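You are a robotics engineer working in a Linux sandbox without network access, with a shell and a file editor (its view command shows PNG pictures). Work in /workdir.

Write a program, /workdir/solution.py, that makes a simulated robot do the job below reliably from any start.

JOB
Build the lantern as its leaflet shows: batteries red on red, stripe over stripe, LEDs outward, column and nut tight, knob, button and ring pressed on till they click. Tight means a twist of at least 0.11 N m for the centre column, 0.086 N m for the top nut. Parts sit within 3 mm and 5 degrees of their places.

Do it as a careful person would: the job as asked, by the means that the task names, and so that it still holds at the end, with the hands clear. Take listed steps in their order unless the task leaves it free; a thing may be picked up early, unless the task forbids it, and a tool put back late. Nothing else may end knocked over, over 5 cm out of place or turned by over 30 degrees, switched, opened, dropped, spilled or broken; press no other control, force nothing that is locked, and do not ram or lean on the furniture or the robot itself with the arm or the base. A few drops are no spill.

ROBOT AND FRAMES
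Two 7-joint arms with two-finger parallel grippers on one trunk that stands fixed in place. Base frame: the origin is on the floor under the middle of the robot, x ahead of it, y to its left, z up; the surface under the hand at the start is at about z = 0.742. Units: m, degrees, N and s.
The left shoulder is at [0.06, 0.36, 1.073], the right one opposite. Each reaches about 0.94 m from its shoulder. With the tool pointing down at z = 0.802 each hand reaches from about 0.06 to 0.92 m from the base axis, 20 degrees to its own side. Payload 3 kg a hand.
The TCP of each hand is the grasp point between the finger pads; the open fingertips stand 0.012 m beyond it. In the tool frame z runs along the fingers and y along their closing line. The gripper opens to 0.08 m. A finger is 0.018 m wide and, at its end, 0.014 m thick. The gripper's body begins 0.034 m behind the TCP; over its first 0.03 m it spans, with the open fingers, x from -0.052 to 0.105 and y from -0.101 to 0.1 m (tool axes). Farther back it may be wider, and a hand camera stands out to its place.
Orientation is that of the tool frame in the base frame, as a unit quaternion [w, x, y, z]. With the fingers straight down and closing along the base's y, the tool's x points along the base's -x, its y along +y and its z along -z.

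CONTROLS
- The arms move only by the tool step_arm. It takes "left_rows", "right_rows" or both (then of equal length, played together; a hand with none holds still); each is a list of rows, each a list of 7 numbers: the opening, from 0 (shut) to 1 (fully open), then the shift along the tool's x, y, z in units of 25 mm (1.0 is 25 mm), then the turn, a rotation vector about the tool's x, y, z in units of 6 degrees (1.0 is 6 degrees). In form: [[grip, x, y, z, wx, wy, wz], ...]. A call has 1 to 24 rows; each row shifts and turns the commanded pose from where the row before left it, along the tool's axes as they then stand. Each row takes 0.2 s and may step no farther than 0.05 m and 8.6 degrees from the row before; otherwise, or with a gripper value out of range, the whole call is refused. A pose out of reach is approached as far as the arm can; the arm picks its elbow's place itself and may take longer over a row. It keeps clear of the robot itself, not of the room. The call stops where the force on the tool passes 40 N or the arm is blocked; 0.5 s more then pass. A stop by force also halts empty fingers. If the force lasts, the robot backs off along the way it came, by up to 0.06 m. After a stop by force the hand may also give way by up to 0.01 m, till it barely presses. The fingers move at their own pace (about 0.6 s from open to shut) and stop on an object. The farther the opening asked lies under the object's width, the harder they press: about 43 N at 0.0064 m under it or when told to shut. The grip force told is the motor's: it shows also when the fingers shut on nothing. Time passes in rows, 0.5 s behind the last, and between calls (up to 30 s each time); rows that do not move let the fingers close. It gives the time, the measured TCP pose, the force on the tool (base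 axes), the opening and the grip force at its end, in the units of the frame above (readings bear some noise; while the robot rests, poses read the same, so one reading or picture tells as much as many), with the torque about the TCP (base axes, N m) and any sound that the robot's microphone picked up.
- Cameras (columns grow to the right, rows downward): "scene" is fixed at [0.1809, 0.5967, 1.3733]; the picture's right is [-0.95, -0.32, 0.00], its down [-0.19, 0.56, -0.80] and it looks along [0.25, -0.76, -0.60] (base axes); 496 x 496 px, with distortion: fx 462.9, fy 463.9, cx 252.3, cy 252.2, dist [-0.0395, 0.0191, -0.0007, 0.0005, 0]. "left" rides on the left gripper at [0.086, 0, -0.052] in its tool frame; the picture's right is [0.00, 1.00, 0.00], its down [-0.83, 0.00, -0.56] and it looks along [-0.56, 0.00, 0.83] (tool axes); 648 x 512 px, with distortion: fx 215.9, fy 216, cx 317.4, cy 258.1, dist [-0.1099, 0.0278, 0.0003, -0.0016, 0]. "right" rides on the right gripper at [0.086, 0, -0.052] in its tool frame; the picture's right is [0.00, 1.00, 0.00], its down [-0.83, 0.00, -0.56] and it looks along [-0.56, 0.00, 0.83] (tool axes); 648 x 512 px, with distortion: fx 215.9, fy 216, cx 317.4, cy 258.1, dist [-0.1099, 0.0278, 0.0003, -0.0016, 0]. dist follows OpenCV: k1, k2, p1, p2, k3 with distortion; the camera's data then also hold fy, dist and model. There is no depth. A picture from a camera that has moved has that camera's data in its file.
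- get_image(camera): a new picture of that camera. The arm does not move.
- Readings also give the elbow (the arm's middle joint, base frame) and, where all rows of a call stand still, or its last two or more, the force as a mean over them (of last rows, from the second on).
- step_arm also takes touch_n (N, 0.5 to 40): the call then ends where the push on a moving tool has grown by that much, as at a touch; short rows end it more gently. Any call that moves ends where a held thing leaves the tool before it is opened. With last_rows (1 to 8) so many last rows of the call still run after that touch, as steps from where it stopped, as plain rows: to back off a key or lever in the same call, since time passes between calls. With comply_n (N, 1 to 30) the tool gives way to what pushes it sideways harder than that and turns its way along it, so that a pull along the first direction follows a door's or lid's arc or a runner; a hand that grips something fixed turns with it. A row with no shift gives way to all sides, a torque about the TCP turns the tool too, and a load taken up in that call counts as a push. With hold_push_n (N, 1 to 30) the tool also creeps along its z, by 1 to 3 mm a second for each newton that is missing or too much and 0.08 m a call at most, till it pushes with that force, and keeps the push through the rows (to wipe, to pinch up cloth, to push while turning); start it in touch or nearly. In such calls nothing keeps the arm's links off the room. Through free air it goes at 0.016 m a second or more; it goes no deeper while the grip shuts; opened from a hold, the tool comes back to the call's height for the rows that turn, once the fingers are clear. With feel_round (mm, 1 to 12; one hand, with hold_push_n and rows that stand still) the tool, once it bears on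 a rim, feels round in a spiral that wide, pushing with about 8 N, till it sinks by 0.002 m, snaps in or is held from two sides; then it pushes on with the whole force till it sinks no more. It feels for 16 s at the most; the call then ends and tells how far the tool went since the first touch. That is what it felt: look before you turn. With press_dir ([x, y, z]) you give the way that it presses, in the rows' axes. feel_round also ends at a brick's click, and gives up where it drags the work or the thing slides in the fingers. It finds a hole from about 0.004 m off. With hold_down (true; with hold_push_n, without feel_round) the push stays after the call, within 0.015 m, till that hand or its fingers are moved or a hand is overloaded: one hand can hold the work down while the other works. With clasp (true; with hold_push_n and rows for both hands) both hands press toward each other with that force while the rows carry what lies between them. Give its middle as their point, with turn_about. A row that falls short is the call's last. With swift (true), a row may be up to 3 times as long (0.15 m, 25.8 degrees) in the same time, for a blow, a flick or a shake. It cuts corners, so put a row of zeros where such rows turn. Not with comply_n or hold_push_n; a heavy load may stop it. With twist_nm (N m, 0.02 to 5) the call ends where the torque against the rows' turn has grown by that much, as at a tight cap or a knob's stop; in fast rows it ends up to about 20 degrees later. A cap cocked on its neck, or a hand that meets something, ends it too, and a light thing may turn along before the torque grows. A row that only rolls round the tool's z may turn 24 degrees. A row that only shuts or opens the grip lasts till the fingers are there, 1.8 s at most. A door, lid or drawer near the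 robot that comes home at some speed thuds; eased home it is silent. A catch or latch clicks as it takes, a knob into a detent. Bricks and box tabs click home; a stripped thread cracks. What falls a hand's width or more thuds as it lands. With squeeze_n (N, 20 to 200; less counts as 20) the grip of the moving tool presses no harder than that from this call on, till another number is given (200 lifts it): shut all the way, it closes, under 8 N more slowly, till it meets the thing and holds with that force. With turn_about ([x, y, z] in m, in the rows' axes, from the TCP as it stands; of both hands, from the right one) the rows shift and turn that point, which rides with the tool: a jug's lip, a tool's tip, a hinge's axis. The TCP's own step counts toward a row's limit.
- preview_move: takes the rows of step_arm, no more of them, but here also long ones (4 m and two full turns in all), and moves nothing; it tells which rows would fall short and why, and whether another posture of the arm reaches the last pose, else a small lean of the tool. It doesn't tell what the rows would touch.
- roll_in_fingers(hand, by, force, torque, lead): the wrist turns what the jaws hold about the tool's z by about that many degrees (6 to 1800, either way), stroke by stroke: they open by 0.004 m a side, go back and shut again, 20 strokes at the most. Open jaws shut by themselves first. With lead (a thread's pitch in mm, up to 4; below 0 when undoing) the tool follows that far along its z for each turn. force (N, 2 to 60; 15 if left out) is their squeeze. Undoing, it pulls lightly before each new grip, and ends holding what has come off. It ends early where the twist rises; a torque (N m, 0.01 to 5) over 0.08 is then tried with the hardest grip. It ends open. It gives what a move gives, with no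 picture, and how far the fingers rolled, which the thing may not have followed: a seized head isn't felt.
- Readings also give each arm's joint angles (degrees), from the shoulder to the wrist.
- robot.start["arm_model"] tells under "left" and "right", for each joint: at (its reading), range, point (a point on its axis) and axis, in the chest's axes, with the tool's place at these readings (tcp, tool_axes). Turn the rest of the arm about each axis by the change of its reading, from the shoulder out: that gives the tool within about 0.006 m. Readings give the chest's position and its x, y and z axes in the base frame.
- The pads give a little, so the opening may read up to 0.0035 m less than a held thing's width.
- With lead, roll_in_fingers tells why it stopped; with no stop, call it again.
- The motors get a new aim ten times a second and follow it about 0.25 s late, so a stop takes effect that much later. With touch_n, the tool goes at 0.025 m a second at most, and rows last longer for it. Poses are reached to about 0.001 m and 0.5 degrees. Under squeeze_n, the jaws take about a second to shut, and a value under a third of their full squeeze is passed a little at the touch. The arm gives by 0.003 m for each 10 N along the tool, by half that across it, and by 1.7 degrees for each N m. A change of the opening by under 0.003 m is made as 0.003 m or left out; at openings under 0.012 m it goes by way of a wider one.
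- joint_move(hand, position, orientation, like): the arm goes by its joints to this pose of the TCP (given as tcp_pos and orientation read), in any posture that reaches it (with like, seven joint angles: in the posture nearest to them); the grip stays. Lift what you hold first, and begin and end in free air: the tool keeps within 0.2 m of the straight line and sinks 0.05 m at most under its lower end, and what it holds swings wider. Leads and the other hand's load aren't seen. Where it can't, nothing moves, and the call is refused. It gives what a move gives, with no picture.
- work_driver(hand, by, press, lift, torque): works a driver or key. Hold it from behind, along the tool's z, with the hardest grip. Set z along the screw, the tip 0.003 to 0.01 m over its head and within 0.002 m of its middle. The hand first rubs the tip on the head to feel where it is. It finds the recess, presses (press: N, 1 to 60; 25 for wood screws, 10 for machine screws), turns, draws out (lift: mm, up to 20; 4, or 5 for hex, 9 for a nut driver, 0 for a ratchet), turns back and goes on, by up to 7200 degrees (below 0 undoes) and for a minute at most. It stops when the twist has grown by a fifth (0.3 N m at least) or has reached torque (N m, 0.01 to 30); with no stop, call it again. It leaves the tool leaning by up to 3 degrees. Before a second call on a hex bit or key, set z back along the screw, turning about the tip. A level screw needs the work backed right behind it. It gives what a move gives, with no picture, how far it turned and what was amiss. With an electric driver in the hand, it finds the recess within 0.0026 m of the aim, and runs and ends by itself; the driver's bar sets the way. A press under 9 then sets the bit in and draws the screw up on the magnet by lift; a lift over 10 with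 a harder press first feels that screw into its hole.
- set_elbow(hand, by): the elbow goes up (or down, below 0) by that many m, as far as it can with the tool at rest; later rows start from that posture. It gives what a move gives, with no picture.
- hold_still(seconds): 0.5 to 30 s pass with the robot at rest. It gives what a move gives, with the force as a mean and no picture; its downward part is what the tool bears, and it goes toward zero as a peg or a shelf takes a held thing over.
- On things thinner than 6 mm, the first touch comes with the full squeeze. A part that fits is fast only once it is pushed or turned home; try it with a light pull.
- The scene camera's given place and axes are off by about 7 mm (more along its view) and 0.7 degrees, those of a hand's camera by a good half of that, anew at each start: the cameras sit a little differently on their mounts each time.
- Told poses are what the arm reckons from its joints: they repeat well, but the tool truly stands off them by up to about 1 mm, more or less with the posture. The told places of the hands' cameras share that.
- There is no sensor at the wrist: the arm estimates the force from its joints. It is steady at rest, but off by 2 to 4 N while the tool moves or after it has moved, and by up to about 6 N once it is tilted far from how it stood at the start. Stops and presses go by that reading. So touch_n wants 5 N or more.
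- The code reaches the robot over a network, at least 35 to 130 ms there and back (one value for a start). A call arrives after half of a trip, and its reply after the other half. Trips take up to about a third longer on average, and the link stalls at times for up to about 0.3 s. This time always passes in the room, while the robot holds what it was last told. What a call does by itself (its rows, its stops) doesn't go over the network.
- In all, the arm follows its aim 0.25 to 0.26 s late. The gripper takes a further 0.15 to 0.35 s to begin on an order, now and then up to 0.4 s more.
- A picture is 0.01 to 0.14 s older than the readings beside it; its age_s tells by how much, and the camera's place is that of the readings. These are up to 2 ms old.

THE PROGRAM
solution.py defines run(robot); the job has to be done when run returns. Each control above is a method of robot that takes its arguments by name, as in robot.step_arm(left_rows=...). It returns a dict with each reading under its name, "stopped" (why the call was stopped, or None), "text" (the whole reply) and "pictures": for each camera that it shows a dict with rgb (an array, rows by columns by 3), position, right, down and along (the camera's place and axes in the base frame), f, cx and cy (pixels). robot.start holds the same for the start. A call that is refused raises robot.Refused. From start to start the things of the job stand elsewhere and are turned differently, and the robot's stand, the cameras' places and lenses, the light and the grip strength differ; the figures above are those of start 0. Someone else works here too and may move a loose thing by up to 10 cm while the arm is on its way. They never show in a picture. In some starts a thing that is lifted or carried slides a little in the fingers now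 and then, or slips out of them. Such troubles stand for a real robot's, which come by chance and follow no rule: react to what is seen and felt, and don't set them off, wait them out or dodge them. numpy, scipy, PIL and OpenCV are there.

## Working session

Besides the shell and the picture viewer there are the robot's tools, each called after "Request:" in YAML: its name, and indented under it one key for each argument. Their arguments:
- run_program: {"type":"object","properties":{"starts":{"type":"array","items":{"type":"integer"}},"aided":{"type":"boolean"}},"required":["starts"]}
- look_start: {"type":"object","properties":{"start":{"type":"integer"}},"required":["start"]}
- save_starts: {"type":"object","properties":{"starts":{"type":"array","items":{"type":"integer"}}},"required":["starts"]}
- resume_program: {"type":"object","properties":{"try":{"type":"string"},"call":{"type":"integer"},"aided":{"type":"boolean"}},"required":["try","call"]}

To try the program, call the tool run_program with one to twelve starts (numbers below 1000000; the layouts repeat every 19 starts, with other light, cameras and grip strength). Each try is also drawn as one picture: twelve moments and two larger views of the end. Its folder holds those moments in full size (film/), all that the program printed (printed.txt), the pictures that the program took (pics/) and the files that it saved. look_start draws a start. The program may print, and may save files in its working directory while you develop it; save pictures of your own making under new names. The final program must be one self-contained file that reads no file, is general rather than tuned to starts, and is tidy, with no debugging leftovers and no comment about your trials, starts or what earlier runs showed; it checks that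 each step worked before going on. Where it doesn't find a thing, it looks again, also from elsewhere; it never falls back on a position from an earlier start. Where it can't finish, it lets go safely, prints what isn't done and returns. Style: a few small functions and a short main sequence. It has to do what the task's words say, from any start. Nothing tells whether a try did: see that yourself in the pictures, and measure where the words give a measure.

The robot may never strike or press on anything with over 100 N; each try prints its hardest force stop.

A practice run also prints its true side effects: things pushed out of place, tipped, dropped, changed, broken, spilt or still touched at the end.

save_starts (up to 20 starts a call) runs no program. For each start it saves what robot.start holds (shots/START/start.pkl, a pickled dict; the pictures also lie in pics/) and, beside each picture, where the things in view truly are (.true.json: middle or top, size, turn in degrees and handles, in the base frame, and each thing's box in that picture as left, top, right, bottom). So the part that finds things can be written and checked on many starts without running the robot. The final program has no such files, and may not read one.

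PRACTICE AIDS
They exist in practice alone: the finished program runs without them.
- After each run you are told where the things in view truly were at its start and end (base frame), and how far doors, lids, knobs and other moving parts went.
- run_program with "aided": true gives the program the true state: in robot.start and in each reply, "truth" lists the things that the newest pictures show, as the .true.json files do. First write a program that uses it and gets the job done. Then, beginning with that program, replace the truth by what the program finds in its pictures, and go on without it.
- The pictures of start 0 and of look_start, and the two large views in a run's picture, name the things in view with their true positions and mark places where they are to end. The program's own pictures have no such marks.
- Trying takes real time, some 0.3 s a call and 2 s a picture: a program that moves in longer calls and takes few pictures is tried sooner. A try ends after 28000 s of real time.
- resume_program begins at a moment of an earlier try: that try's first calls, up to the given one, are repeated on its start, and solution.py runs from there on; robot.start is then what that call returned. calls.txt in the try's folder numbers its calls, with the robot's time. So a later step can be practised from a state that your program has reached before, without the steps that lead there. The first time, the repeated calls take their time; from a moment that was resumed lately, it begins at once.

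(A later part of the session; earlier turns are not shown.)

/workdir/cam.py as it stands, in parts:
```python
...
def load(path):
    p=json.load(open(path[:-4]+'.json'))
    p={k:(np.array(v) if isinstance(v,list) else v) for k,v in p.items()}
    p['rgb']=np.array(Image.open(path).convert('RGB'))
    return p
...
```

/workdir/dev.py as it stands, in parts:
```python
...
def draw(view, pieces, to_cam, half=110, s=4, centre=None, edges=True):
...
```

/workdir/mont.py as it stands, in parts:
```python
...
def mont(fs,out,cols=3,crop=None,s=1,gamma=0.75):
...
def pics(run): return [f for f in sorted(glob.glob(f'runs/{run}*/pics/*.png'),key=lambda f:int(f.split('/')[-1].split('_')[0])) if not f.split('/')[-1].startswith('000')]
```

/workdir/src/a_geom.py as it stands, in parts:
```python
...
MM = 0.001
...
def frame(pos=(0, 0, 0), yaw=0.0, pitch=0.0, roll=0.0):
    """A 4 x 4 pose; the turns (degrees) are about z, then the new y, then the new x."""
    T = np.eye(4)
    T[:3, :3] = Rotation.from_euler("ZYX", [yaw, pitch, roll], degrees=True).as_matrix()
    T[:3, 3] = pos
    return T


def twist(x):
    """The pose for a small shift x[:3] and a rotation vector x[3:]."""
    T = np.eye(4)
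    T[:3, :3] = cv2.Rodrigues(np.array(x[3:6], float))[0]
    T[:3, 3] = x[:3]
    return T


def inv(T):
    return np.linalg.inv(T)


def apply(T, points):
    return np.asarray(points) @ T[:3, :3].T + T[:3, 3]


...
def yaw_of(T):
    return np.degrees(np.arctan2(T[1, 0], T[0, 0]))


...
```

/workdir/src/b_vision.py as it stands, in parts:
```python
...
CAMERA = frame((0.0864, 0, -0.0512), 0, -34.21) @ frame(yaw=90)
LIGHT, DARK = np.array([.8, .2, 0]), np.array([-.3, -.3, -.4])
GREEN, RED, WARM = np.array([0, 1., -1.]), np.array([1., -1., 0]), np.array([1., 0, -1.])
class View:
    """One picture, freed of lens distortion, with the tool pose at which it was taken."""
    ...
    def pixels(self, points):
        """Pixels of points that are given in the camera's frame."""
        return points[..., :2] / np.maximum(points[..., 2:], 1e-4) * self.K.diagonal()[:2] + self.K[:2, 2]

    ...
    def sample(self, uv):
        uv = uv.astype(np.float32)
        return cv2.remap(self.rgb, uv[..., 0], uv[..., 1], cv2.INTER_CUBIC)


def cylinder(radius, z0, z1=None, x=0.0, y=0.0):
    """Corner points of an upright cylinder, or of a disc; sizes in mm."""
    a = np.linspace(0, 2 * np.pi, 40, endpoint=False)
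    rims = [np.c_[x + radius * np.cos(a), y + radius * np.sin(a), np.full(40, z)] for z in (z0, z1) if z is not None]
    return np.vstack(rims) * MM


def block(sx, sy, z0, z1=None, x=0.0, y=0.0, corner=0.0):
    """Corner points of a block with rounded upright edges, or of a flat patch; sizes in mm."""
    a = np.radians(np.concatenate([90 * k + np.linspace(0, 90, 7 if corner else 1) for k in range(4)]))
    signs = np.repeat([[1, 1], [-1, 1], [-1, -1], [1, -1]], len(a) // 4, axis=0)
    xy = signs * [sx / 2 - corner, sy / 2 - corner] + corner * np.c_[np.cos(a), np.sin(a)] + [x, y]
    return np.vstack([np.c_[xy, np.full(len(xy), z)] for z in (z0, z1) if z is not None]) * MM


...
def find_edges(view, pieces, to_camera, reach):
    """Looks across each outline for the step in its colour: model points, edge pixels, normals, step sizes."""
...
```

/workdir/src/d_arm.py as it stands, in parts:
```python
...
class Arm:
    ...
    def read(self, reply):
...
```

```bash
cd /workdir && cat exp5.py logrobot.py dev.py meas1.py mont.py && ls runs/008_start7 | head -20 && ls runs/008_start7/pics | wc -l
```

```text
def run(robot):
    robot=Logged(robot)
    L, R = Arm(robot, 'left'), Arm(robot, 'right')
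    D=truth(robot,'lantern deck')[0]; c=D[:3,3]+[0,0,0.05]
    park={'left':pointing((0.3,0.5,1.05)),'right':pointing((0.3,-0.45,1.05))}
    R.move(park['right'])
    def shot(A,T):
        A.move(T); A.follow([A.aim]*2); A.look()
    for A,s in ((L,-1),(R,1)):
        A.move(pointing((c[0],c[1],1.0)))
        T0=viewpose(c,0,0,0.17)
        for d in ((0,0,0),(0.04,0,0),(0,0.05,0),(-0.04,0,0),(0,-0.05,0),(0,0,0.05),(0,0,-0.03)):
            shot(A,moved(T0,d))
        for w in (0.04,0.01,0.08):
            A.grip(w); A.follow([A.aim]*2); A.look()
        for yaw in (-60,0,60,120,180):
            shot(A,pointing(c+[0,0,0.075],s*yaw))
        A.move(pointing(c+[0,0,0.075],s*90))
        shot(A,viewpose(c,0,-34,0.15))
        A.move(pointing((c[0],c[1],1.05)),park[A.side])
    rod=min(truth(robot,'guard rod'),key=lambda T:T[1,3])[:3,3]
    col=rod+[0,-0.042,0]
    shot(R,viewpose(col+[0,0,0.17],0,0,0.2))
    shot(R,viewpose(col+[0,0,0.13],0,20,0.17))
    shot(R,viewpose(col+[0,0,0.10],0,35,0.17))
    R.move(viewpose(col+[0,0,0.17],0,0,0.2))
    shot(R,viewpose(col+[0,0,0.17],0,-34,0.16))
    shot(R,viewpose(col+[0,0,0.17],70,0,0.17))
    R.move(park['right'])

import pickle as _pickle
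class Logged:
    def __init__(self, robot):
        self._r = robot; self.start = robot.start; self.Refused = robot.Refused; self.n = 0
        self._f = open('log.pkl', 'wb')
        _pickle.dump(('start', {}, {k: v for k, v in robot.start.items() if k != 'pictures'}), self._f)
    def __getattr__(self, name):
        def call(**kw):
            rep = getattr(self._r, name)(**kw)
            self.n += 1
            _pickle.dump((name, kw, {k: v for k, v in rep.items() if k != 'pictures'}), self._f); self._f.flush()
            return rep
        return call
def say(A,*a):
    t=A.reply['text'].split('\n')
    extra=[l for l in t if not l.startswith(('t:','left_','right_','chest','left joints','right joints','stops so far'))]
    print('#%d'%getattr(A.robot,'n',0),*a, 'pos',np.round(A.pose[:3,3]*1000,1),'err',np.round((A.pose[:3,3]-A.aim[:3,3])*1000,1),'F',A.force,'T',A.torque,'w',A.width,A.reply[A.side+'_grasp_force'],'t',A.reply['t'],extra or '')
def truth(robot,name):
    return [frame((*t['centre'][:2],t['foot_top_z'][0]),t['yaw']) for t in robot.start['truth'] if t['name']==name]
def viewpose(target,yaw,lean,dist):
    T=pointing((0,0,0),yaw,lean); C=T@CAMERA
    return moved(T,np.array(target)-C[:3,2]*dist-C[:3,3])
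import glob, json, pickle, sys
from PIL import Image
for _f in sorted(glob.glob('/workdir/src/[a-y]_*.py')):
    exec(compile(open(_f).read(), _f, 'exec'))
from mont import mont, pics
from cam import load
def draw(view, pieces, to_cam, half=110, s=4, centre=None, edges=True):
    allp=np.vstack([p for p,_ in pieces])
    uv=view.pixels(apply(to_cam,allp)); c=(uv.min(0)+uv.max(0))/2 if centre is None else np.array(centre)
    M=np.array([[s,0,s*(half-c[0])],[0,s,s*(half-c[1])]],float)
    im=cv2.warpAffine(view.rgb,M,(int(2*half*s),int(2*half*s)),flags=cv2.INTER_CUBIC)
    im=np.clip((np.clip(im,0,255)/230.)**0.7*255,0,255).astype('uint8')
    for corners,col in pieces:
        p,uv,n=outline(view,corners,to_cam)
        for a in uv@M[:,:2].T+M[:,2]:
            if np.all(abs(a)<5000): cv2.circle(im,tuple(int(round(v)) for v in a),1,(255,0,255),-1)
    return im
from dev import *
from scipy.optimize import least_squares
Q,xm=pickle.load(open('tmp/ba004.pkl','rb'))
V={k.split('/')[-1][:3]:View(v,CAMERA) for k,v in Q.items()}
def measure(views,model,p0,pose0,sp=0.0004,name='',free=None):
    # p: dict of params (mm); per view shift with prior
    keys=list(p0) if free is None else free
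    def unpack(x):
        p=dict(p0); p.update({k:p0[k]+v for k,v in zip(keys,x)})
        T=pose0@frame((x[len(keys)]*MM,x[len(keys)+1]*MM,0),x[len(keys)+2])
        return p,T,x[len(keys)+3:].reshape(-1,3)*MM
    x=np.zeros(len(keys)+3+3*len(views))
    for reach in (6,4,3,2,2):
        p,T,d=unpack(x); E=[]
        for v,dd in zip(views,d):
            tc=inv(v.camera)@moved(T,dd)
            for i,(corners,col) in enumerate(model(p)):
                pts,uv,n,st=find_edges(v,[(corners,col)],tc,reach)
                # barycentric: nearest two corners approximated by affine map
                A=np.c_[corners*1000,np.ones(len(corners))]
                W=np.c_[pts*1000,np.ones(len(pts))]@np.linalg.pinv(A)
                E.append((v,i,W,uv,n,np.clip(st/2.5-.5,0,1.5)/1.5))
        def res(x):
            p,T,d=unpack(x); m=model(p); D=dict(zip(views,d)); out=[]
            for v,i,W,uv,n,t in E:
                r=((v.pixels(apply(inv(v.camera)@moved(T,D[v]),W@m[i][0]))-uv)*n).sum(1)
                s=max(reach/4,0.5)
                out.append(t*np.sign(r)*s*np.sqrt(np.log1p((r/s)**2)))
            return np.r_[np.concatenate(out),d.ravel()/sp*2,x[:len(keys)+3]/5]
        x=least_squares(res,x,max_nfev=10).x
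    p,T,d=unpack(x)
    print(name,{k:round(float(v),2) for k,v in p.items()},np.round(T[:3,3],4),round(yaw_of(T),2),np.round(d*1000,1).tolist())
    return [draw(v,model(p),inv(v.camera)@moved(T,dd),100,3) for v,dd in zip(views,d)]
if __name__=='__main__':
    def deck(p):
        o=[(cylinder(p['R'],p['zb'],p['zw']),LIGHT),(cylinder(p['h'],p['zw']),DARK),(block(p['W'],p['W'],0,p['zb'],corner=p['c']),GREEN)]
        for s in (1,-1):
            o+=[(block(p['sl'],p['sw'],p['zw'],y=s*p['sr']),DARK),(block(p['sw'],p['sl'],p['zw'],x=s*p['sr']),DARK)]
            for t in (1,-1): o+=[(cylinder(p['hr'],p['zs'],x=s*p['s'],y=t*p['s']),DARK)]
        o+=[(cylinder(p['r'],p['zb'],p['zr'],y=p['ry']),RED)]
        return o
    ims=measure([V[k] for k in ('057','059','062','064','066')],deck,dict(R=25,zb=38,zw=50,h=4,W=100,c=14,sl=14.6,sw=2.2,sr=14.5,hr=3.3,zs=52,s=30,r=3,zr=48,ry=36),frame((0.337,0.119,0.742),37))
    def base(p):
        o=[(np.vstack([block(p['W'],p['W'],0,p['z1'],corner=p['c']),block(p['W2'],p['W2'],p['z2'],corner=p['c2'])]),GREEN),(cylinder(p['R'],p['zi']),RED),(cylinder(p['r'],p['zi']),DARK)]
        for s in (1,-1): o+=[(block(p['a'],p['b'],p['zf'],x=p['x'],y=s*p['y']),RED)]
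        return o
    ims+=measure([V[k] for k in ('004','006','009','011','014')],base,dict(W=100,z1=10,c=14,W2=92,z2=20,c2=11,R=6.3,r=4,zi=16,a=12,b=18,zf=4,x=25,y=19),frame((0.549,-0.152,0.742),22))
    mont(ims,'tmp/a.png',4,None,0.8,1)
import sys,glob,numpy as np,cv2
from PIL import Image
def mont(fs,out,cols=3,crop=None,s=1,gamma=0.75):
    ims=[]
    for f in fs:
        a=np.array(Image.open(f).convert('RGB')) if isinstance(f,str) else f
        if crop: a=a[crop[1]:crop[3],crop[0]:crop[2]]
        a=np.clip((a/220.)**gamma*255,0,255).astype('uint8')
        if s!=1: a=cv2.resize(a,None,fx=s,fy=s,interpolation=cv2.INTER_CUBIC)
        a=np.ascontiguousarray(a)
        if isinstance(f,str): cv2.putText(a,f.split('/')[-1][:-4],(3,14),0,0.5,(255,255,0),1)
        ims.append(a)
    h=max(a.shape[0] for a in ims); w=max(a.shape[1] for a in ims)
    rows=(len(ims)+cols-1)//cols
    W=np.zeros((rows*h,cols*w,3),'uint8')
    for i,a in enumerate(ims): W[i//cols*h:i//cols*h+a.shape[0],i%cols*w:i%cols*w+a.shape[1]]=a
    Image.fromarray(W).save(out)
def pics(run): return [f for f in sorted(glob.glob(f'runs/{run}*/pics/*.png'),key=lambda f:int(f.split('/')[-1].split('_')[0])) if not f.split('/')[-1].startswith('000')]
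calls.txt
film
film.png
log.pkl
pics
printed.txt
solution.py
80
```

```bash
cd /workdir && python -c "
from mont import *
p=pics('008_start7')
print(len(p)); print([x.split('/')[-1] for x in p])
mont(p[:16],'tmp/a.png',4,None,0.6,1)
mont(p[32:],'tmp/b.png',3,None,1,1)
"; cat cam.py; cat ba.py
```

```text
37
['005_left.png', '009_left.png', '012_left.png', '016_left.png', '019_left.png', '023_left.png', '026_left.png', '029_left.png', '033_left.png', '036_left.png', '040_left.png', '043_left.png', '047_left.png', '050_left.png', '054_left.png', '059_left.png', '066_right.png', '069_right.png', '072_right.png', '076_right.png', '079_right.png', '083_right.png', '086_right.png', '089_right.png', '093_right.png', '096_right.png', '100_right.png', '103_right.png', '107_right.png', '110_right.png', '114_right.png', '119_right.png', '124_right.png', '128_right.png', '131_right.png', '136_right.png', '139_right.png']
import numpy as np, json, cv2, pickle
from PIL import Image
def load(path):
    p=json.load(open(path[:-4]+'.json'))
    p={k:(np.array(v) if isinstance(v,list) else v) for k,v in p.items()}
    p['rgb']=np.array(Image.open(path).convert('RGB'))
    return p
def K(p): return np.array([[p['f'],0,p['cx']],[0,p['fy'],p['cy']],[0,0,1.]])
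def Rm(p): return np.array([p['right'],p['down'],p['along']],float)
def ray(p,uv):
    n=cv2.undistortPointsIter(np.array(uv,float).reshape(-1,1,2),K(p),np.array(p['dist'],float),None,None,(3,50,1e-9)).reshape(-1,2)
    d=np.c_[n,np.ones(len(n))]@Rm(p)
    return d
def onz(p,uv,z):
    d=ray(p,uv); t=(z-p['position'][2])/d[:,2]
    return p['position']+d*t[:,None]
def proj(p,X):
    X=np.array(X,float).reshape(-1,3)
    c=(X-p['position'])@Rm(p).T
    x=c[:,0]/c[:,2]; y=c[:,1]/c[:,2]
    k1,k2,p1,p2,k3=p['dist']; r2=x*x+y*y
    s=1+k1*r2+k2*r2*r2+k3*r2**3
    xd=x*s+2*p1*x*y+p2*(r2+2*x*x); yd=y*s+p1*(r2+2*y*y)+2*p2*x*y
    return np.c_[xd*p['f']+p['cx'],yd*p['fy']+p['cy']]
def tri(ps,uvs):
    A=np.zeros((3,3));b=np.zeros(3)
    for p,uv in zip(ps,uvs):
        d=ray(p,[uv])[0]; d/=np.linalg.norm(d)
        M=np.eye(3)-np.outer(d,d); A+=M; b+=M@p['position']
    return np.linalg.solve(A,b)
from cam import *
from mont import pics
import sys
from scipy.spatial.transform import Rotation as Rot
from scipy.optimize import least_squares
from scipy.sparse import lil_matrix
def corrected(p,m,d=None):
    q=dict(p); R=Rm(p).T
    U,_,Vt=np.linalg.svd(R); R=U@Vt
    pos=p['position']+R@m[:3]; R=R@Rot.from_rotvec(m[3:]).as_matrix()
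    if d is not None:
        pos=pos+d[:3]; R=Rot.from_rotvec(d[3:]).as_matrix()@R
    q['position']=pos; q['right'],q['down'],q['along']=R.T
    return q
def feats(p):
    g=cv2.cvtColor(p['rgb'],cv2.COLOR_RGB2GRAY)
    m=np.full(g.shape,255,'uint8'); m[430:]=0
    cv2.fillPoly(m,[np.array([[190,312],[255,312],[255,390],[190,450],[85,450]]),np.array([[455,312],[390,312],[390,390],[455,450],[570,450]])],0)
    k,d=cv2.SIFT_create(contrastThreshold=0.015,enable_precise_upscale=True).detectAndCompute(g,m)
    return np.array([a.pt for a in k]),d
def run(fs):
    P=[load(f) for f in fs]; F=[feats(p) for p in P]
    side=np.array([0 if 'left' in f else 1 for f in fs])
    M=[]
    for i in range(len(P)):
        for j in range(i):
            b=P[i]['position']-P[j]['position']
            if not 0.03<np.linalg.norm(b)<0.3: continue
            ms=cv2.BFMatcher().knnMatch(F[i][1],F[j][1],k=2)
            ms=[(a.queryIdx,a.trainIdx) for a,c in ms if a.distance<0.7*c.distance]
            if len(ms)<8: continue
            a=F[i][0][[m[0] for m in ms]]; c=F[j][0][[m[1] for m in ms]]
            M.append((i,j,a,c))
    def nrm(p,uv): 
        d=ray(p,uv)@Rm(p).T; return d/np.linalg.norm(d,axis=1)[:,None]
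    M=[(i,j,nrm(P[i],a),nrm(P[j],c)) for i,j,a,c in M]
    def res(x,M,free):
        Q=[corrected(p,x[6*s:6*s+6],x[12+6*k:18+6*k] if free else None) for k,(p,s) in enumerate(zip(P,side))]
        out=[]
        for i,j,a,c in M:
            a=a@Rm(Q[i]); c=c@Rm(Q[j]); b=Q[i]['position']-Q[j]['position']; b/=np.linalg.norm(b)
            na=np.cross(b,a); nc=np.cross(b,c)
            out.append((na*c).sum(1)/np.sqrt((na**2).sum(1)+(nc**2).sum(1))*216/0.4)
        return out
    x=np.zeros(12+6*len(P))
    M=[(i,j,a[abs(r)<30],c[abs(r)<30]) for (i,j,a,c),r in zip(M,res(x,M,0))]
    print(len(M),sum(len(m[2]) for m in M))
    sig=np.r_[[.004]*3,[.007]*3,[.004]*3,[.007]*3,np.tile([.0005]*3+[.0015]*3,len(P))]
    def rob(r,s): return np.sign(r)*s*np.sqrt(np.log1p((r/s)**2))
    for s in (8,2):
        x[:12]=least_squares(lambda y:np.r_[rob(np.concatenate(res(y,M,0)),s),y/sig[:12]],x[:12],x_scale=sig[:12]).x
    print('mount',np.round(x[:12].reshape(2,6)*[1e3,1e3,1e3,57.3,57.3,57.3],2),np.median(abs(np.concatenate(res(x,M,0))))*0.4)
    x=least_squares(lambda y:np.r_[rob(np.concatenate(res(y,M,1)),1.5),y/sig],x,x_scale=sig,max_nfev=8).x
    print(np.round(x.reshape(-1,6)*[1e3,1e3,1e3,57.3,57.3,57.3],2),np.median(abs(np.concatenate(res(x,M,1))))*0.4)
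    return {f:corrected(p,x[6*s:6*s+6],x[12+6*k:18+6*k]) for k,(f,p,s) in enumerate(zip(fs,P,side))},x
if __name__=='__main__':
    Q,x=run(pics(sys.argv[1]))
    pickle.dump((Q,x),open(f'tmp/ba{sys.argv[1]}.pkl','wb'))
```

View /workdir/tmp/a.png

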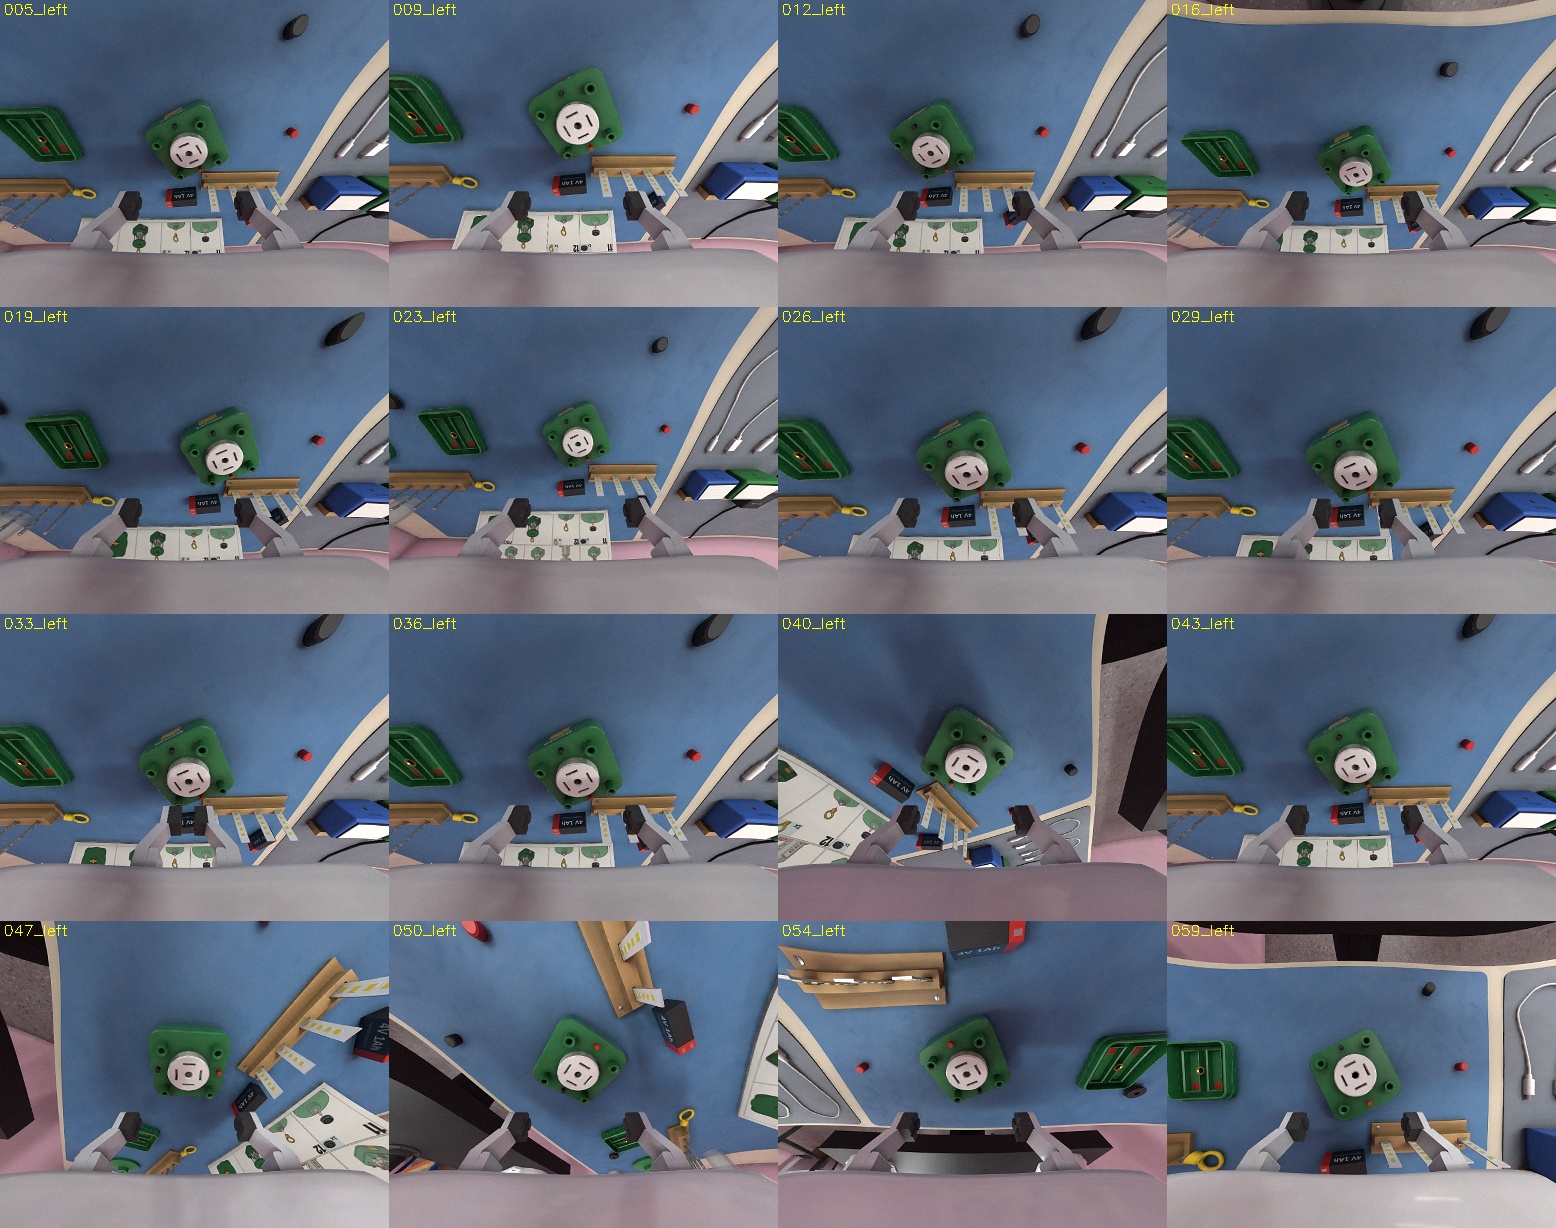

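View /workdir/tmp/b.png

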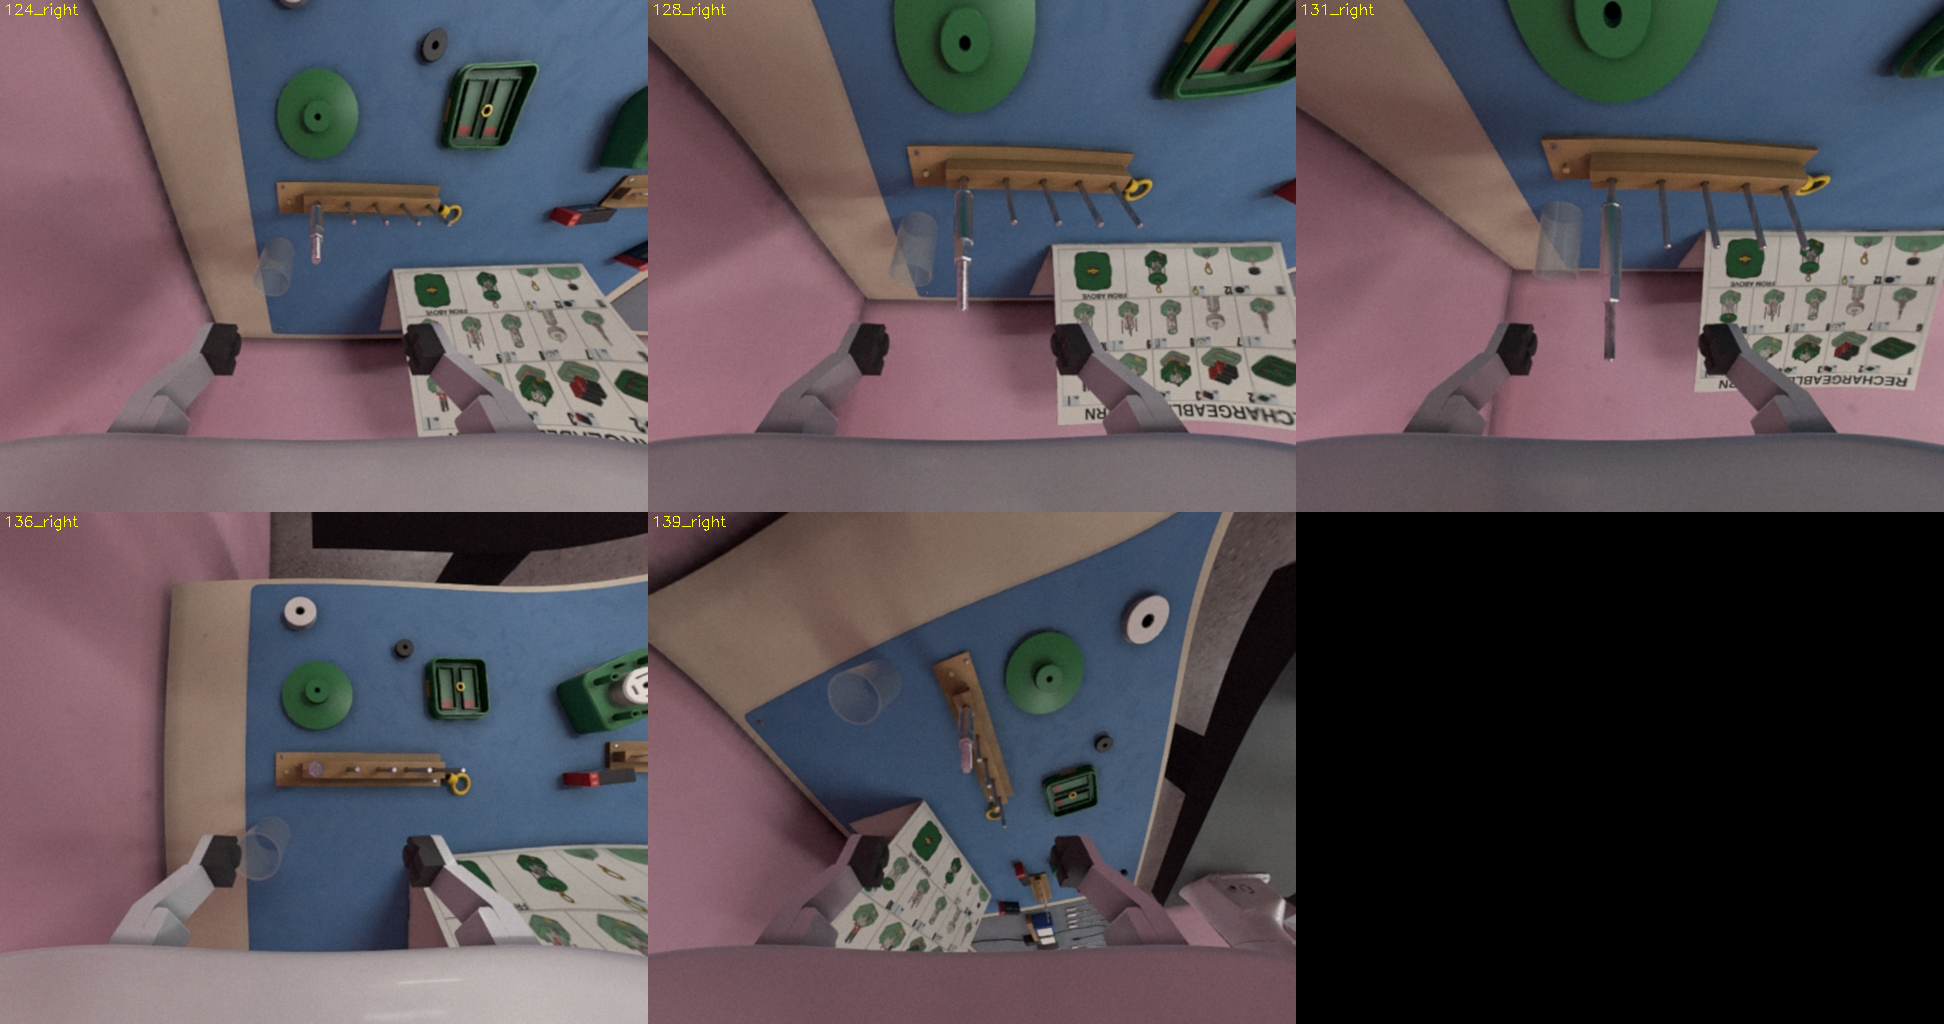

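```bash
cd /workdir && cat > meas3.py <<'EOF'
from dev import *
from scipy.optimize import least_squares
def readlog(run):
    f=open(f'runs/{run}/log.pkl','rb'); L=[]
    while True:
        try: L.append(pickle.load(f))
        except EOFError: return L
def pose_of(rep,side):
    w,x,y,z=rep[side+'_orientation']; T=frame(rep[side+'_tcp_pos']); T[:3,:3]=Rotation.from_quat([x,y,z,w]).as_matrix(); return T
def views_of(run):
    L=readlog(run); out=[]
    for f in pics(run):
        n,side=f.split('/')[-1][:-4].split('_'); n=int(n)
        v=View(load(f),CAMERA); v.side=side; v.n=n
        k=n-1
        while side+'_tcp_pos' not in L[k][2]: k-=1
        v.read=pose_of(L[k][2],side); v.width=L[k][2][side+'_gripper_width']; v.joints=L[k][2][side+'_joint angles']
        out.append(v)
    return L,out
def vec(T): return np.r_[T[:3,3]*1000,Rotation.from_matrix(T[:3,:3]).as_rotvec(degrees=True)]
if __name__=='__main__':
  np.set_printoptions(precision=2,suppress=True,linewidth=160)
  for run in ('008_start7','008_start13'):
    L,V=views_of(run)
    for v in V[:32:2]: print(v.n,v.side,vec(inv(v.read)@v.tool))
    print([t for t in L[0][2]['truth'] if 'deck' in t['name']])
EOF
python meas3.py
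```

```text
Traceback (most recent call last):
  File "/workdir/meas3.py", line 24, in <module>
    L,V=views_of(run)
        ~~~~~~~~^^^^^
  File "/workdir/meas3.py", line 16, in views_of
    while side+'_tcp_pos' not in L[k][2]: k-=1
                                 ~^^^
IndexError: list index out of range
```

```bash
cd /workdir && head -12 runs/008_start7/calls.txt | cut -c1-200; tail -3 runs/008_start7/calls.txt | cut -c1-200; python -c "
from meas3 import *
L=readlog('008_start7'); print(len(L),[i for i,l in enumerate(L) if l[0]=='get_image'])"
```

```text
1 1.9 s step_arm
2 2.8 s step_arm
3 4.0 s step_arm
4 5.0 s step_arm
5 5.1 s get_image
6 6.2 s step_arm
7 7.2 s step_arm
8 7.3 s get_image
9 8.4 s step_arm
10 9.4 s step_arm
11 9.5 s get_image
12 10.6 s step_arm
118 132.0 s step_arm
119 132.1 s get_image
120 134.7 s step_arm
121 [5, 8, 11, 14, 17, 20, 23, 26, 29, 32, 35, 38, 41, 44, 47, 51, 56, 59, 62, 65, 68, 71, 74, 77, 80, 83, 86, 89, 92, 95, 98, 102, 106, 109, 112, 116, 119]
```

```bash
cd /workdir && python - <<'EOF'
import re
s=open('meas3.py').read()
s=s.replace("""    for f in pics(run):
        n,side=f.split('/')[-1][:-4].split('_'); n=int(n)""","""    for f,n in zip(pics(run),[i for i,l in enumerate(L) if l[0]=='get_image']):
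        _,side=f.split('/')[-1][:-4].split('_')""")
open('meas3.py','w').write(s)
EOF
python meas3.py
```

```text
5 left [ 0.09 -0.34 -0.42  0.07 -0.01 -0.08]
11 left [ 0.09 -0.23 -0.31  0.06 -0.01 -0.09]
17 left [-0.21  0.01 -0.32  0.05 -0.01 -0.04]
23 left [ 0.11 -0.23 -0.39  0.04  0.01 -0.07]
29 left [ 0.2  -0.24 -0.4   0.04  0.   -0.07]
35 left [ 0.06  0.03  0.07 -0.01  0.09 -0.05]
41 left [-0.17 -0.08 -0.49  0.01 -0.01 -0.13]
47 left [-0.2   0.26 -0.3  -0.09 -0.   -0.06]
56 right [ 0.29 -0.62 -0.21  0.07 -0.01 -0.03]
62 right [ 0.19 -0.64 -0.12  0.07 -0.01 -0.02]
68 right [-0.03 -0.61  0.05  0.06 -0.03 -0.03]
74 right [ 0.16 -0.96 -0.06  0.07 -0.04 -0.01]
80 right [ 0.06 -0.97 -0.06  0.07 -0.04  0.  ]
86 right [-0.38 -0.56 -0.19  0.01  0.02 -0.03]
92 right [ 0.71  0.1   0.09  0.1   0.09 -0.07]
98 right [-0.08  0.83  0.13 -0.1   0.02  0.02]
[{'name': 'lantern deck', 'centre': [0.489, -0.002, 0.768], 'size': [0.1, 0.1, 0.052], 'yaw': -63.0, 'tilt': 0, 'foot_top_z': [0.742, 0.794]}]
5 left [ 0.09  0.27 -0.42 -0.02 -0.01  0.1 ]
11 left [ 0.02 -0.09 -0.37 -0.03  0.02 -0.04]
17 left [-0.1   0.   -0.4  -0.03  0.   -0.03]
23 left [ 0.3  -0.18 -0.29 -0.02  0.01  0.07]
29 left [ 0.3  -0.18 -0.29 -0.02  0.01  0.07]
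35 left [ 0.04  0.02 -0.46 -0.1  -0.03  0.  ]
41 left [ 0.29 -0.05 -0.33  0.03  0.05  0.06]
47 left [-0.13 -0.11 -0.45  0.02 -0.03  0.03]
56 right [-0.15 -0.68 -0.12 -0.03  0.05 -0.04]
62 right [-0.07 -0.51 -0.04 -0.04  0.04 -0.02]
68 right [ 0.03 -0.53  0.06 -0.03  0.04 -0.01]
74 right [-0.06 -0.4  -0.03 -0.05  0.05 -0.02]
80 right [-0.06 -0.5  -0.03 -0.05  0.04 -0.02]
86 right [-0.59 -0.07  0.18 -0.04  0.05  0.1 ]
92 right [ 0.48 -0.38 -0.13 -0.1  -0.04  0.07]
98 right [-0.4   0.23 -0.2   0.08 -0.    0.05]
[{'name': 'lantern deck', 'centre': [0.436, 0.031, 0.768], 'size': [0.1, 0.1, 0.052], 'yaw': 163.0, 'tilt': 0, 'foot_top_z': [0.742, 0.794]}]
```

```bash
cd /workdir && cat > meas4.py <<'EOF'
from meas3 import *
np.set_printoptions(precision=2,suppress=True,linewidth=160)
def bundle(views,model,p0,pose0,use='tool',sp=0.0004,sr=0.0008,free=None,quiet=False,mounts=None):
    keys=list(p0) if free is None else free
    nk=len(keys)
    def unpack(x):
        p=dict(p0); p.update({k:p0[k]+v for k,v in zip(keys,x)})
        T=pose0@frame((x[nk]*MM,x[nk+1]*MM,0),x[nk+2])
        m={s:CAMERA@twist(x[nk+3+6*i:nk+9+6*i]*MM) for i,s in enumerate(('left','right'))}
        d=x[nk+15:].reshape(-1,6)*MM
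        return p,T,m,d,[inv(getattr(v,use)@twist(dd)@m[v.side])@T for v,dd in zip(views,d)]
    x=np.zeros(nk+15+6*len(views))
    sig=np.r_[[3]*nk,3,3,3,[4,4,4,7,7,7]*2,[sp*1000]*3*1+[sr*1000]*3]
    sig=np.r_[sig[:nk+15],np.tile(sig[nk+15:],len(views))]
    for reach in (10,6,4,3,2,2):
        p,T,m,d,tc=unpack(x); E=[]
        for j,v in enumerate(views):
            for i,(corners,col) in enumerate(model(p)):
                if reach>6 and i>0: continue
                pts,uv,n,st=find_edges(v,[(corners,col)],tc[j],reach)
                A=np.c_[corners*1000,np.ones(len(corners))]
                W=np.c_[pts*1000,np.ones(len(pts))]@np.linalg.pinv(A)
                E.append((j,i,W,uv,n,np.clip(st/2.5-.5,0,1.5)/1.5))
        t=np.concatenate([e[5] for e in E])
        def res(x):
            p,T,m,d,tc=unpack(x); mm=model(p)
            return np.concatenate([((views[j].pixels(apply(tc[j],W@mm[i][0]))-uv)*n).sum(1) for j,i,W,uv,n,t in E])
        r=res(x); J=np.array([(res(x+0.01*e)-r)/0.01 for e in np.eye(len(x))]).T
        step=0*x
        for s in np.geomspace(reach,max(reach/4,.5),6):
            w=t/(1+((r+J@step)/s)**2)**2
            H=J.T@(J*w[:,None])+np.diag(1/sig**2)
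            step=-np.linalg.solve(H,J.T@(w*r)+x/sig**2)
        x=x+step
    p,T,m,d,tc=unpack(x); r=res(x)
    print(use,{k:round(float(p[k]),2) for k in keys},np.round(T[:3,3]*1000,1),round(yaw_of(T),2),'med res',np.median(abs(r[t>.5])).round(3))
    print(' mounts',x[nk+3:nk+15].reshape(2,6),' rms d',np.sqrt((d**2).mean(0))*1000)
    if not quiet:
        for v,dd in zip(views,d): print(v.n,getattr(v,use)[:3,:3]@dd[:3]*1000,dd[3:]*1000,getattr(v,use)[:3,:3]@vec(inv(v.read)@v.tool)[:3])
    for v,dd in zip(views,d): v.mount=m[v.side]; v.best=getattr(v,use)@twist(dd)
    return p,T,[draw(v,model(p),c,80,3) for v,c in zip(views,tc)]
def deck(p):
    o=[(cylinder(p['R'],p['zw']),LIGHT),(cylinder(p['h'],p['zw']),DARK)]
    o=[(cylinder(p['R'],p['zb'],p['zw']),LIGHT),(cylinder(p['h'],p['zw']),DARK),(block(p['W'],p['W'],0,p['zb'],corner=p['c']),GREEN)]
    for s in (1,-1):
        o+=[(block(p['sl'],p['sw'],p['zw'],y=s*p['sr']),DARK),(block(p['sw'],p['sl'],p['zw'],x=s*p['sr']),DARK)]
        for t in (1,-1): o+=[(cylinder(p['hr'],p['zs'],x=s*p['s'],y=t*p['s']),DARK)]
    o+=[(cylinder(p['r'],p['zb'],p['zr'],y=p['ry']),RED)]
    return o
P0=dict(R=25.8,zb=37,zw=51,h=4,W=100,c=15,sl=14.7,sw=2.3,sr=15,hr=3.3,zs=52,s=31,r=2.8,zr=46,ry=40)
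if __name__=='__main__':
  for run in ('008_start7','008_start13'):
    L,V=views_of(run)
    t=[t for t in L[0][2]['truth'] if 'deck' in t['name']][0]
    D=frame((*t['centre'][:2],0.742),t['yaw'])
    V=[v for i,v in enumerate(V[:32]) if i%16 not in (7,8,9)]
    for use in ('read','tool'):
        p,T,ims=bundle(V,deck,P0,D,use,quiet=use=='read' or run!='008_start7')
    mont(ims[:13:2]+ims[-1:],f'tmp/{run}.png',4,None,1,1)
EOF
time python meas4.py
```

```text
read {'R': 25.68, 'zb': 35.45, 'zw': 49.58, 'h': 4.27, 'W': 99.18, 'c': 15.57, 'sl': 14.85, 'sw': 2.41, 'sr': 15.0, 'hr': 3.14, 'zs': 50.98, 's': 30.99, 'r': 2.65, 'zr': 43.99, 'ry': 40.06} [489.3  -2.2 742. ] -63.07 med res 0.182
 mounts [[ 1.75  0.68 -5.77 -7.34  3.97  1.96]
 [-2.94  0.34 -0.14 -1.28  4.2  -2.92]]  rms d [0.12 0.1  0.13 0.06 0.12 0.05]
tool {'R': 25.65, 'zb': 35.19, 'zw': 49.3, 'h': 4.26, 'W': 99.05, 'c': 15.65, 'sl': 14.84, 'sw': 2.4, 'sr': 14.98, 'hr': 3.13, 'zs': 50.7, 's': 30.95, 'r': 2.65, 'zr': 43.72, 'ry': 40.01} [489.2  -2.7 742. ] -62.94 med res 0.182
 mounts [[ 1.39  0.22 -5.09 -7.51  4.74  1.3 ]
 [-3.12  0.18  0.42 -1.7   6.01 -4.15]]  rms d [0.18 0.22 0.14 0.11 0.15 0.04]
5 [ 0.1  -0.05 -0.18] [-0.06 -0.08  0.05] [-0.09 -0.34  0.42]
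8 [-0.06 -0.19 -0.02] [ 0.09  0.14 -0.07] [-0.19 -0.02  0.52]
11 [-0.06 -0.17  0.19] [ 0.13 -0.01  0.02] [-0.09 -0.23  0.31]
14 [-0.03 -0.03  0.03] [-0.05 -0.04  0.  ] [ 0.01 -0.23  0.22]
17 [-0.25 -0.11  0.03] [-0.07  0.16  0.03] [0.21 0.01 0.32]
20 [-0.13 -0.2  -0.1 ] [ 0.06  0.05 -0.  ] [ 0.3  -0.02  0.09]
23 [ 0.25 -0.09  0.02] [-0.01 -0.08  0.02] [-0.11 -0.23  0.39]
35 [-0.02 -0.06  0.05] [ 0.   -0.19  0.05] [-0.06 -0.04 -0.07]
38 [-0.01 -0.19  0.11] [-0.01 -0.05  0.02] [ 0.14 -0.05  0.2 ]
41 [ 0.25 -0.07  0.03] [-0.07  0.01 -0.02] [ 0.01 -0.18  0.49]
44 [ 0.38 -0.49  0.12] [-0.09 -0.09 -0.04] [-0.14 -0.12  0.33]
47 [ 0.1  -0.45  0.06] [-0.05 -0.03  0.  ] [-0.2  -0.26  0.3 ]
51 [-0.24 -0.15 -0.19] [ 0.06  0.12 -0.09] [ 0.63 -0.04  0.06]
56 [ 0.05  0.07 -0.18] [-0.1  -0.05  0.04] [-0.29 -0.62  0.21]
59 [-0.1  -0.04  0.05] [ 0.02  0.16 -0.02] [-0.18 -0.45  0.13]
62 [-0.15  0.09 -0.  ] [0.02 0.03 0.05] [-0.19 -0.64  0.12]
65 [-0.26  0.18  0.06] [-0.12  0.08 -0.06] [ 0.02 -0.76 -0.17]
68 [-0.2   0.16 -0.  ] [-0.19  0.16  0.06] [ 0.03 -0.61 -0.05]
71 [ 0.07 -0.06 -0.17] [-0.01 -0.07 -0.05] [-0.38 -0.49  0.04]
74 [-0.08  0.29 -0.01] [-0.09  0.02  0.04] [-0.16 -0.96  0.06]
86 [-0.06  0.22 -0.02] [ 0.01  0.25 -0.07] [-0.29 -0.61  0.19]
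89 [ 0.13  0.18 -0.03] [-0.11 -0.06  0.02] [-0.38 -0.63  0.14]
92 [0.3  0.41 0.08] [-0.   -0.44  0.02] [-0.44 -0.56 -0.09]
95 [0.13 0.35 0.35] [ 0.11 -0.19 -0.02] [-0.07 -0.79 -0.13]
98 [0.01 0.52 0.16] [ 0.39 -0.13 -0.08] [-0.08 -0.83 -0.13]
102 [-0.14 -0.11 -0.24] [ 0.04  0.21 -0.02] [ 0.26 -0.52 -0.08]
read {'R': 25.74, 'zb': 35.09, 'zw': 49.21, 'h': 4.24, 'W': 99.17, 'c': 15.57, 'sl': 14.94, 'sw': 2.49, 'sr': 15.0, 'hr': 3.06, 'zs': 50.55, 's': 31.03, 'r': 2.64, 'zr': 43.65, 'ry': 40.03} [436.   30.9 742. ] 162.51 med res 0.179
 mounts [[-3.09 -3.07 -6.52 -1.69  2.   -4.42]
 [-0.25 -0.14 -1.3   1.05  5.58  3.36]]  rms d [0.14 0.15 0.13 0.1  0.09 0.05]
tool {'R': 25.75, 'zb': 35.07, 'zw': 49.2, 'h': 4.24, 'W': 99.22, 'c': 15.54, 'sl': 14.95, 'sw': 2.49, 'sr': 15.01, 'hr': 3.07, 'zs': 50.54, 's': 31.04, 'r': 2.64, 'zr': 43.65, 'ry': 40.05} [435.9  30.8 742. ] 162.48 med res 0.178
 mounts [[-3.12 -3.35 -6.24 -1.85  1.49 -4.62]
 [ 0.03 -0.32 -1.38  0.65  4.99  3.5 ]]  rms d [0.18 0.17 0.16 0.09 0.11 0.04]
real	0m26.821s
user	0m30.958s
sys	0m0.207s
```

```bash
cd /workdir && cat > meas5.py <<'EOF'
from meas4 import *
out=[]
for run in ('008_start7','008_start13'):
    L,V=views_of(run)
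    t=[t for t in L[0][2]['truth'] if 'deck' in t['name']][0]
    D=frame((*t['centre'][:2],0.742),t['yaw'])
    W=[v for i,v in enumerate(V[:32]) if i%16 not in (7,8,9)]
    bundle(W,deck,P0,D,'read',quiet=True)
    for v in V:
        v.mount=[w.mount for w in W if w.side==v.side][0]
        if not hasattr(v,'best'): v.best=v.read
        v.tool=v.best
    out.append([dict(v.__dict__) for v in V])
pickle.dump(out,open('tmp/v008.pkl','wb'))
EOF
python meas5.py; cat >> meas3.py <<'EOF'
def loadviews(f):
    out=[]
    for run in pickle.load(open(f,'rb')):
        out.append([])
        for d in run:
            v=View.__new__(View); v.__dict__.update(d); out[-1].append(v)
    return out
EOF
cat > t.py <<'EOF'
from meas3 import *
A,B=loadviews('tmp/v008.pkl')
ims=[]
# rectify on plane x=8.8: axes y (right) z (up)
for v in (A[9],A[7],A[8],A[25],A[23],A[24],B[9],B[7],B[8],B[25],B[23],B[24]):
    s=10
    y,z=np.meshgrid(np.arange(-10,30,1/s)+v.width*500,np.arange(20,-16,-1/s))
    P=np.stack([0*y+8.8,y,z],-1)*MM
    im=v.sample(v.pixels(apply(inv(v.mount),P)))
    im=np.clip((np.clip(im,0,255)/200)**0.6*255,0,255).astype('uint8')
    for k in range(0,400,50): cv2.line(im,(k,0),(k,8),(255,255,0)); 
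    for k in range(0,360,50): cv2.line(im,(0,k),(8,k),(255,255,0))
    cv2.drawMarker(im,(100,200),(255,0,255),0,15)
    ims.append(im)
mont(ims,'tmp/a.png',4,None,1,1)
EOF
python t.py
```

```text
read {'R': 25.68, 'zb': 35.45, 'zw': 49.58, 'h': 4.27, 'W': 99.18, 'c': 15.57, 'sl': 14.85, 'sw': 2.41, 'sr': 15.0, 'hr': 3.14, 'zs': 50.98, 's': 30.99, 'r': 2.65, 'zr': 43.99, 'ry': 40.06} [489.3  -2.2 742. ] -63.07 med res 0.182
 mounts [[ 1.75  0.68 -5.77 -7.34  3.97  1.96]
 [-2.94  0.34 -0.14 -1.28  4.2  -2.92]]  rms d [0.12 0.1  0.13 0.06 0.12 0.05]
read {'R': 25.74, 'zb': 35.09, 'zw': 49.21, 'h': 4.24, 'W': 99.17, 'c': 15.57, 'sl': 14.94, 'sw': 2.49, 'sr': 15.0, 'hr': 3.06, 'zs': 50.55, 's': 31.03, 'r': 2.64, 'zr': 43.65, 'ry': 40.03} [436.   30.9 742. ] 162.51 med res 0.179
 mounts [[-3.09 -3.07 -6.52 -1.69  2.   -4.42]
 [-0.25 -0.14 -1.3   1.05  5.58  3.36]]  rms d [0.14 0.15 0.13 0.1  0.09 0.05]
```

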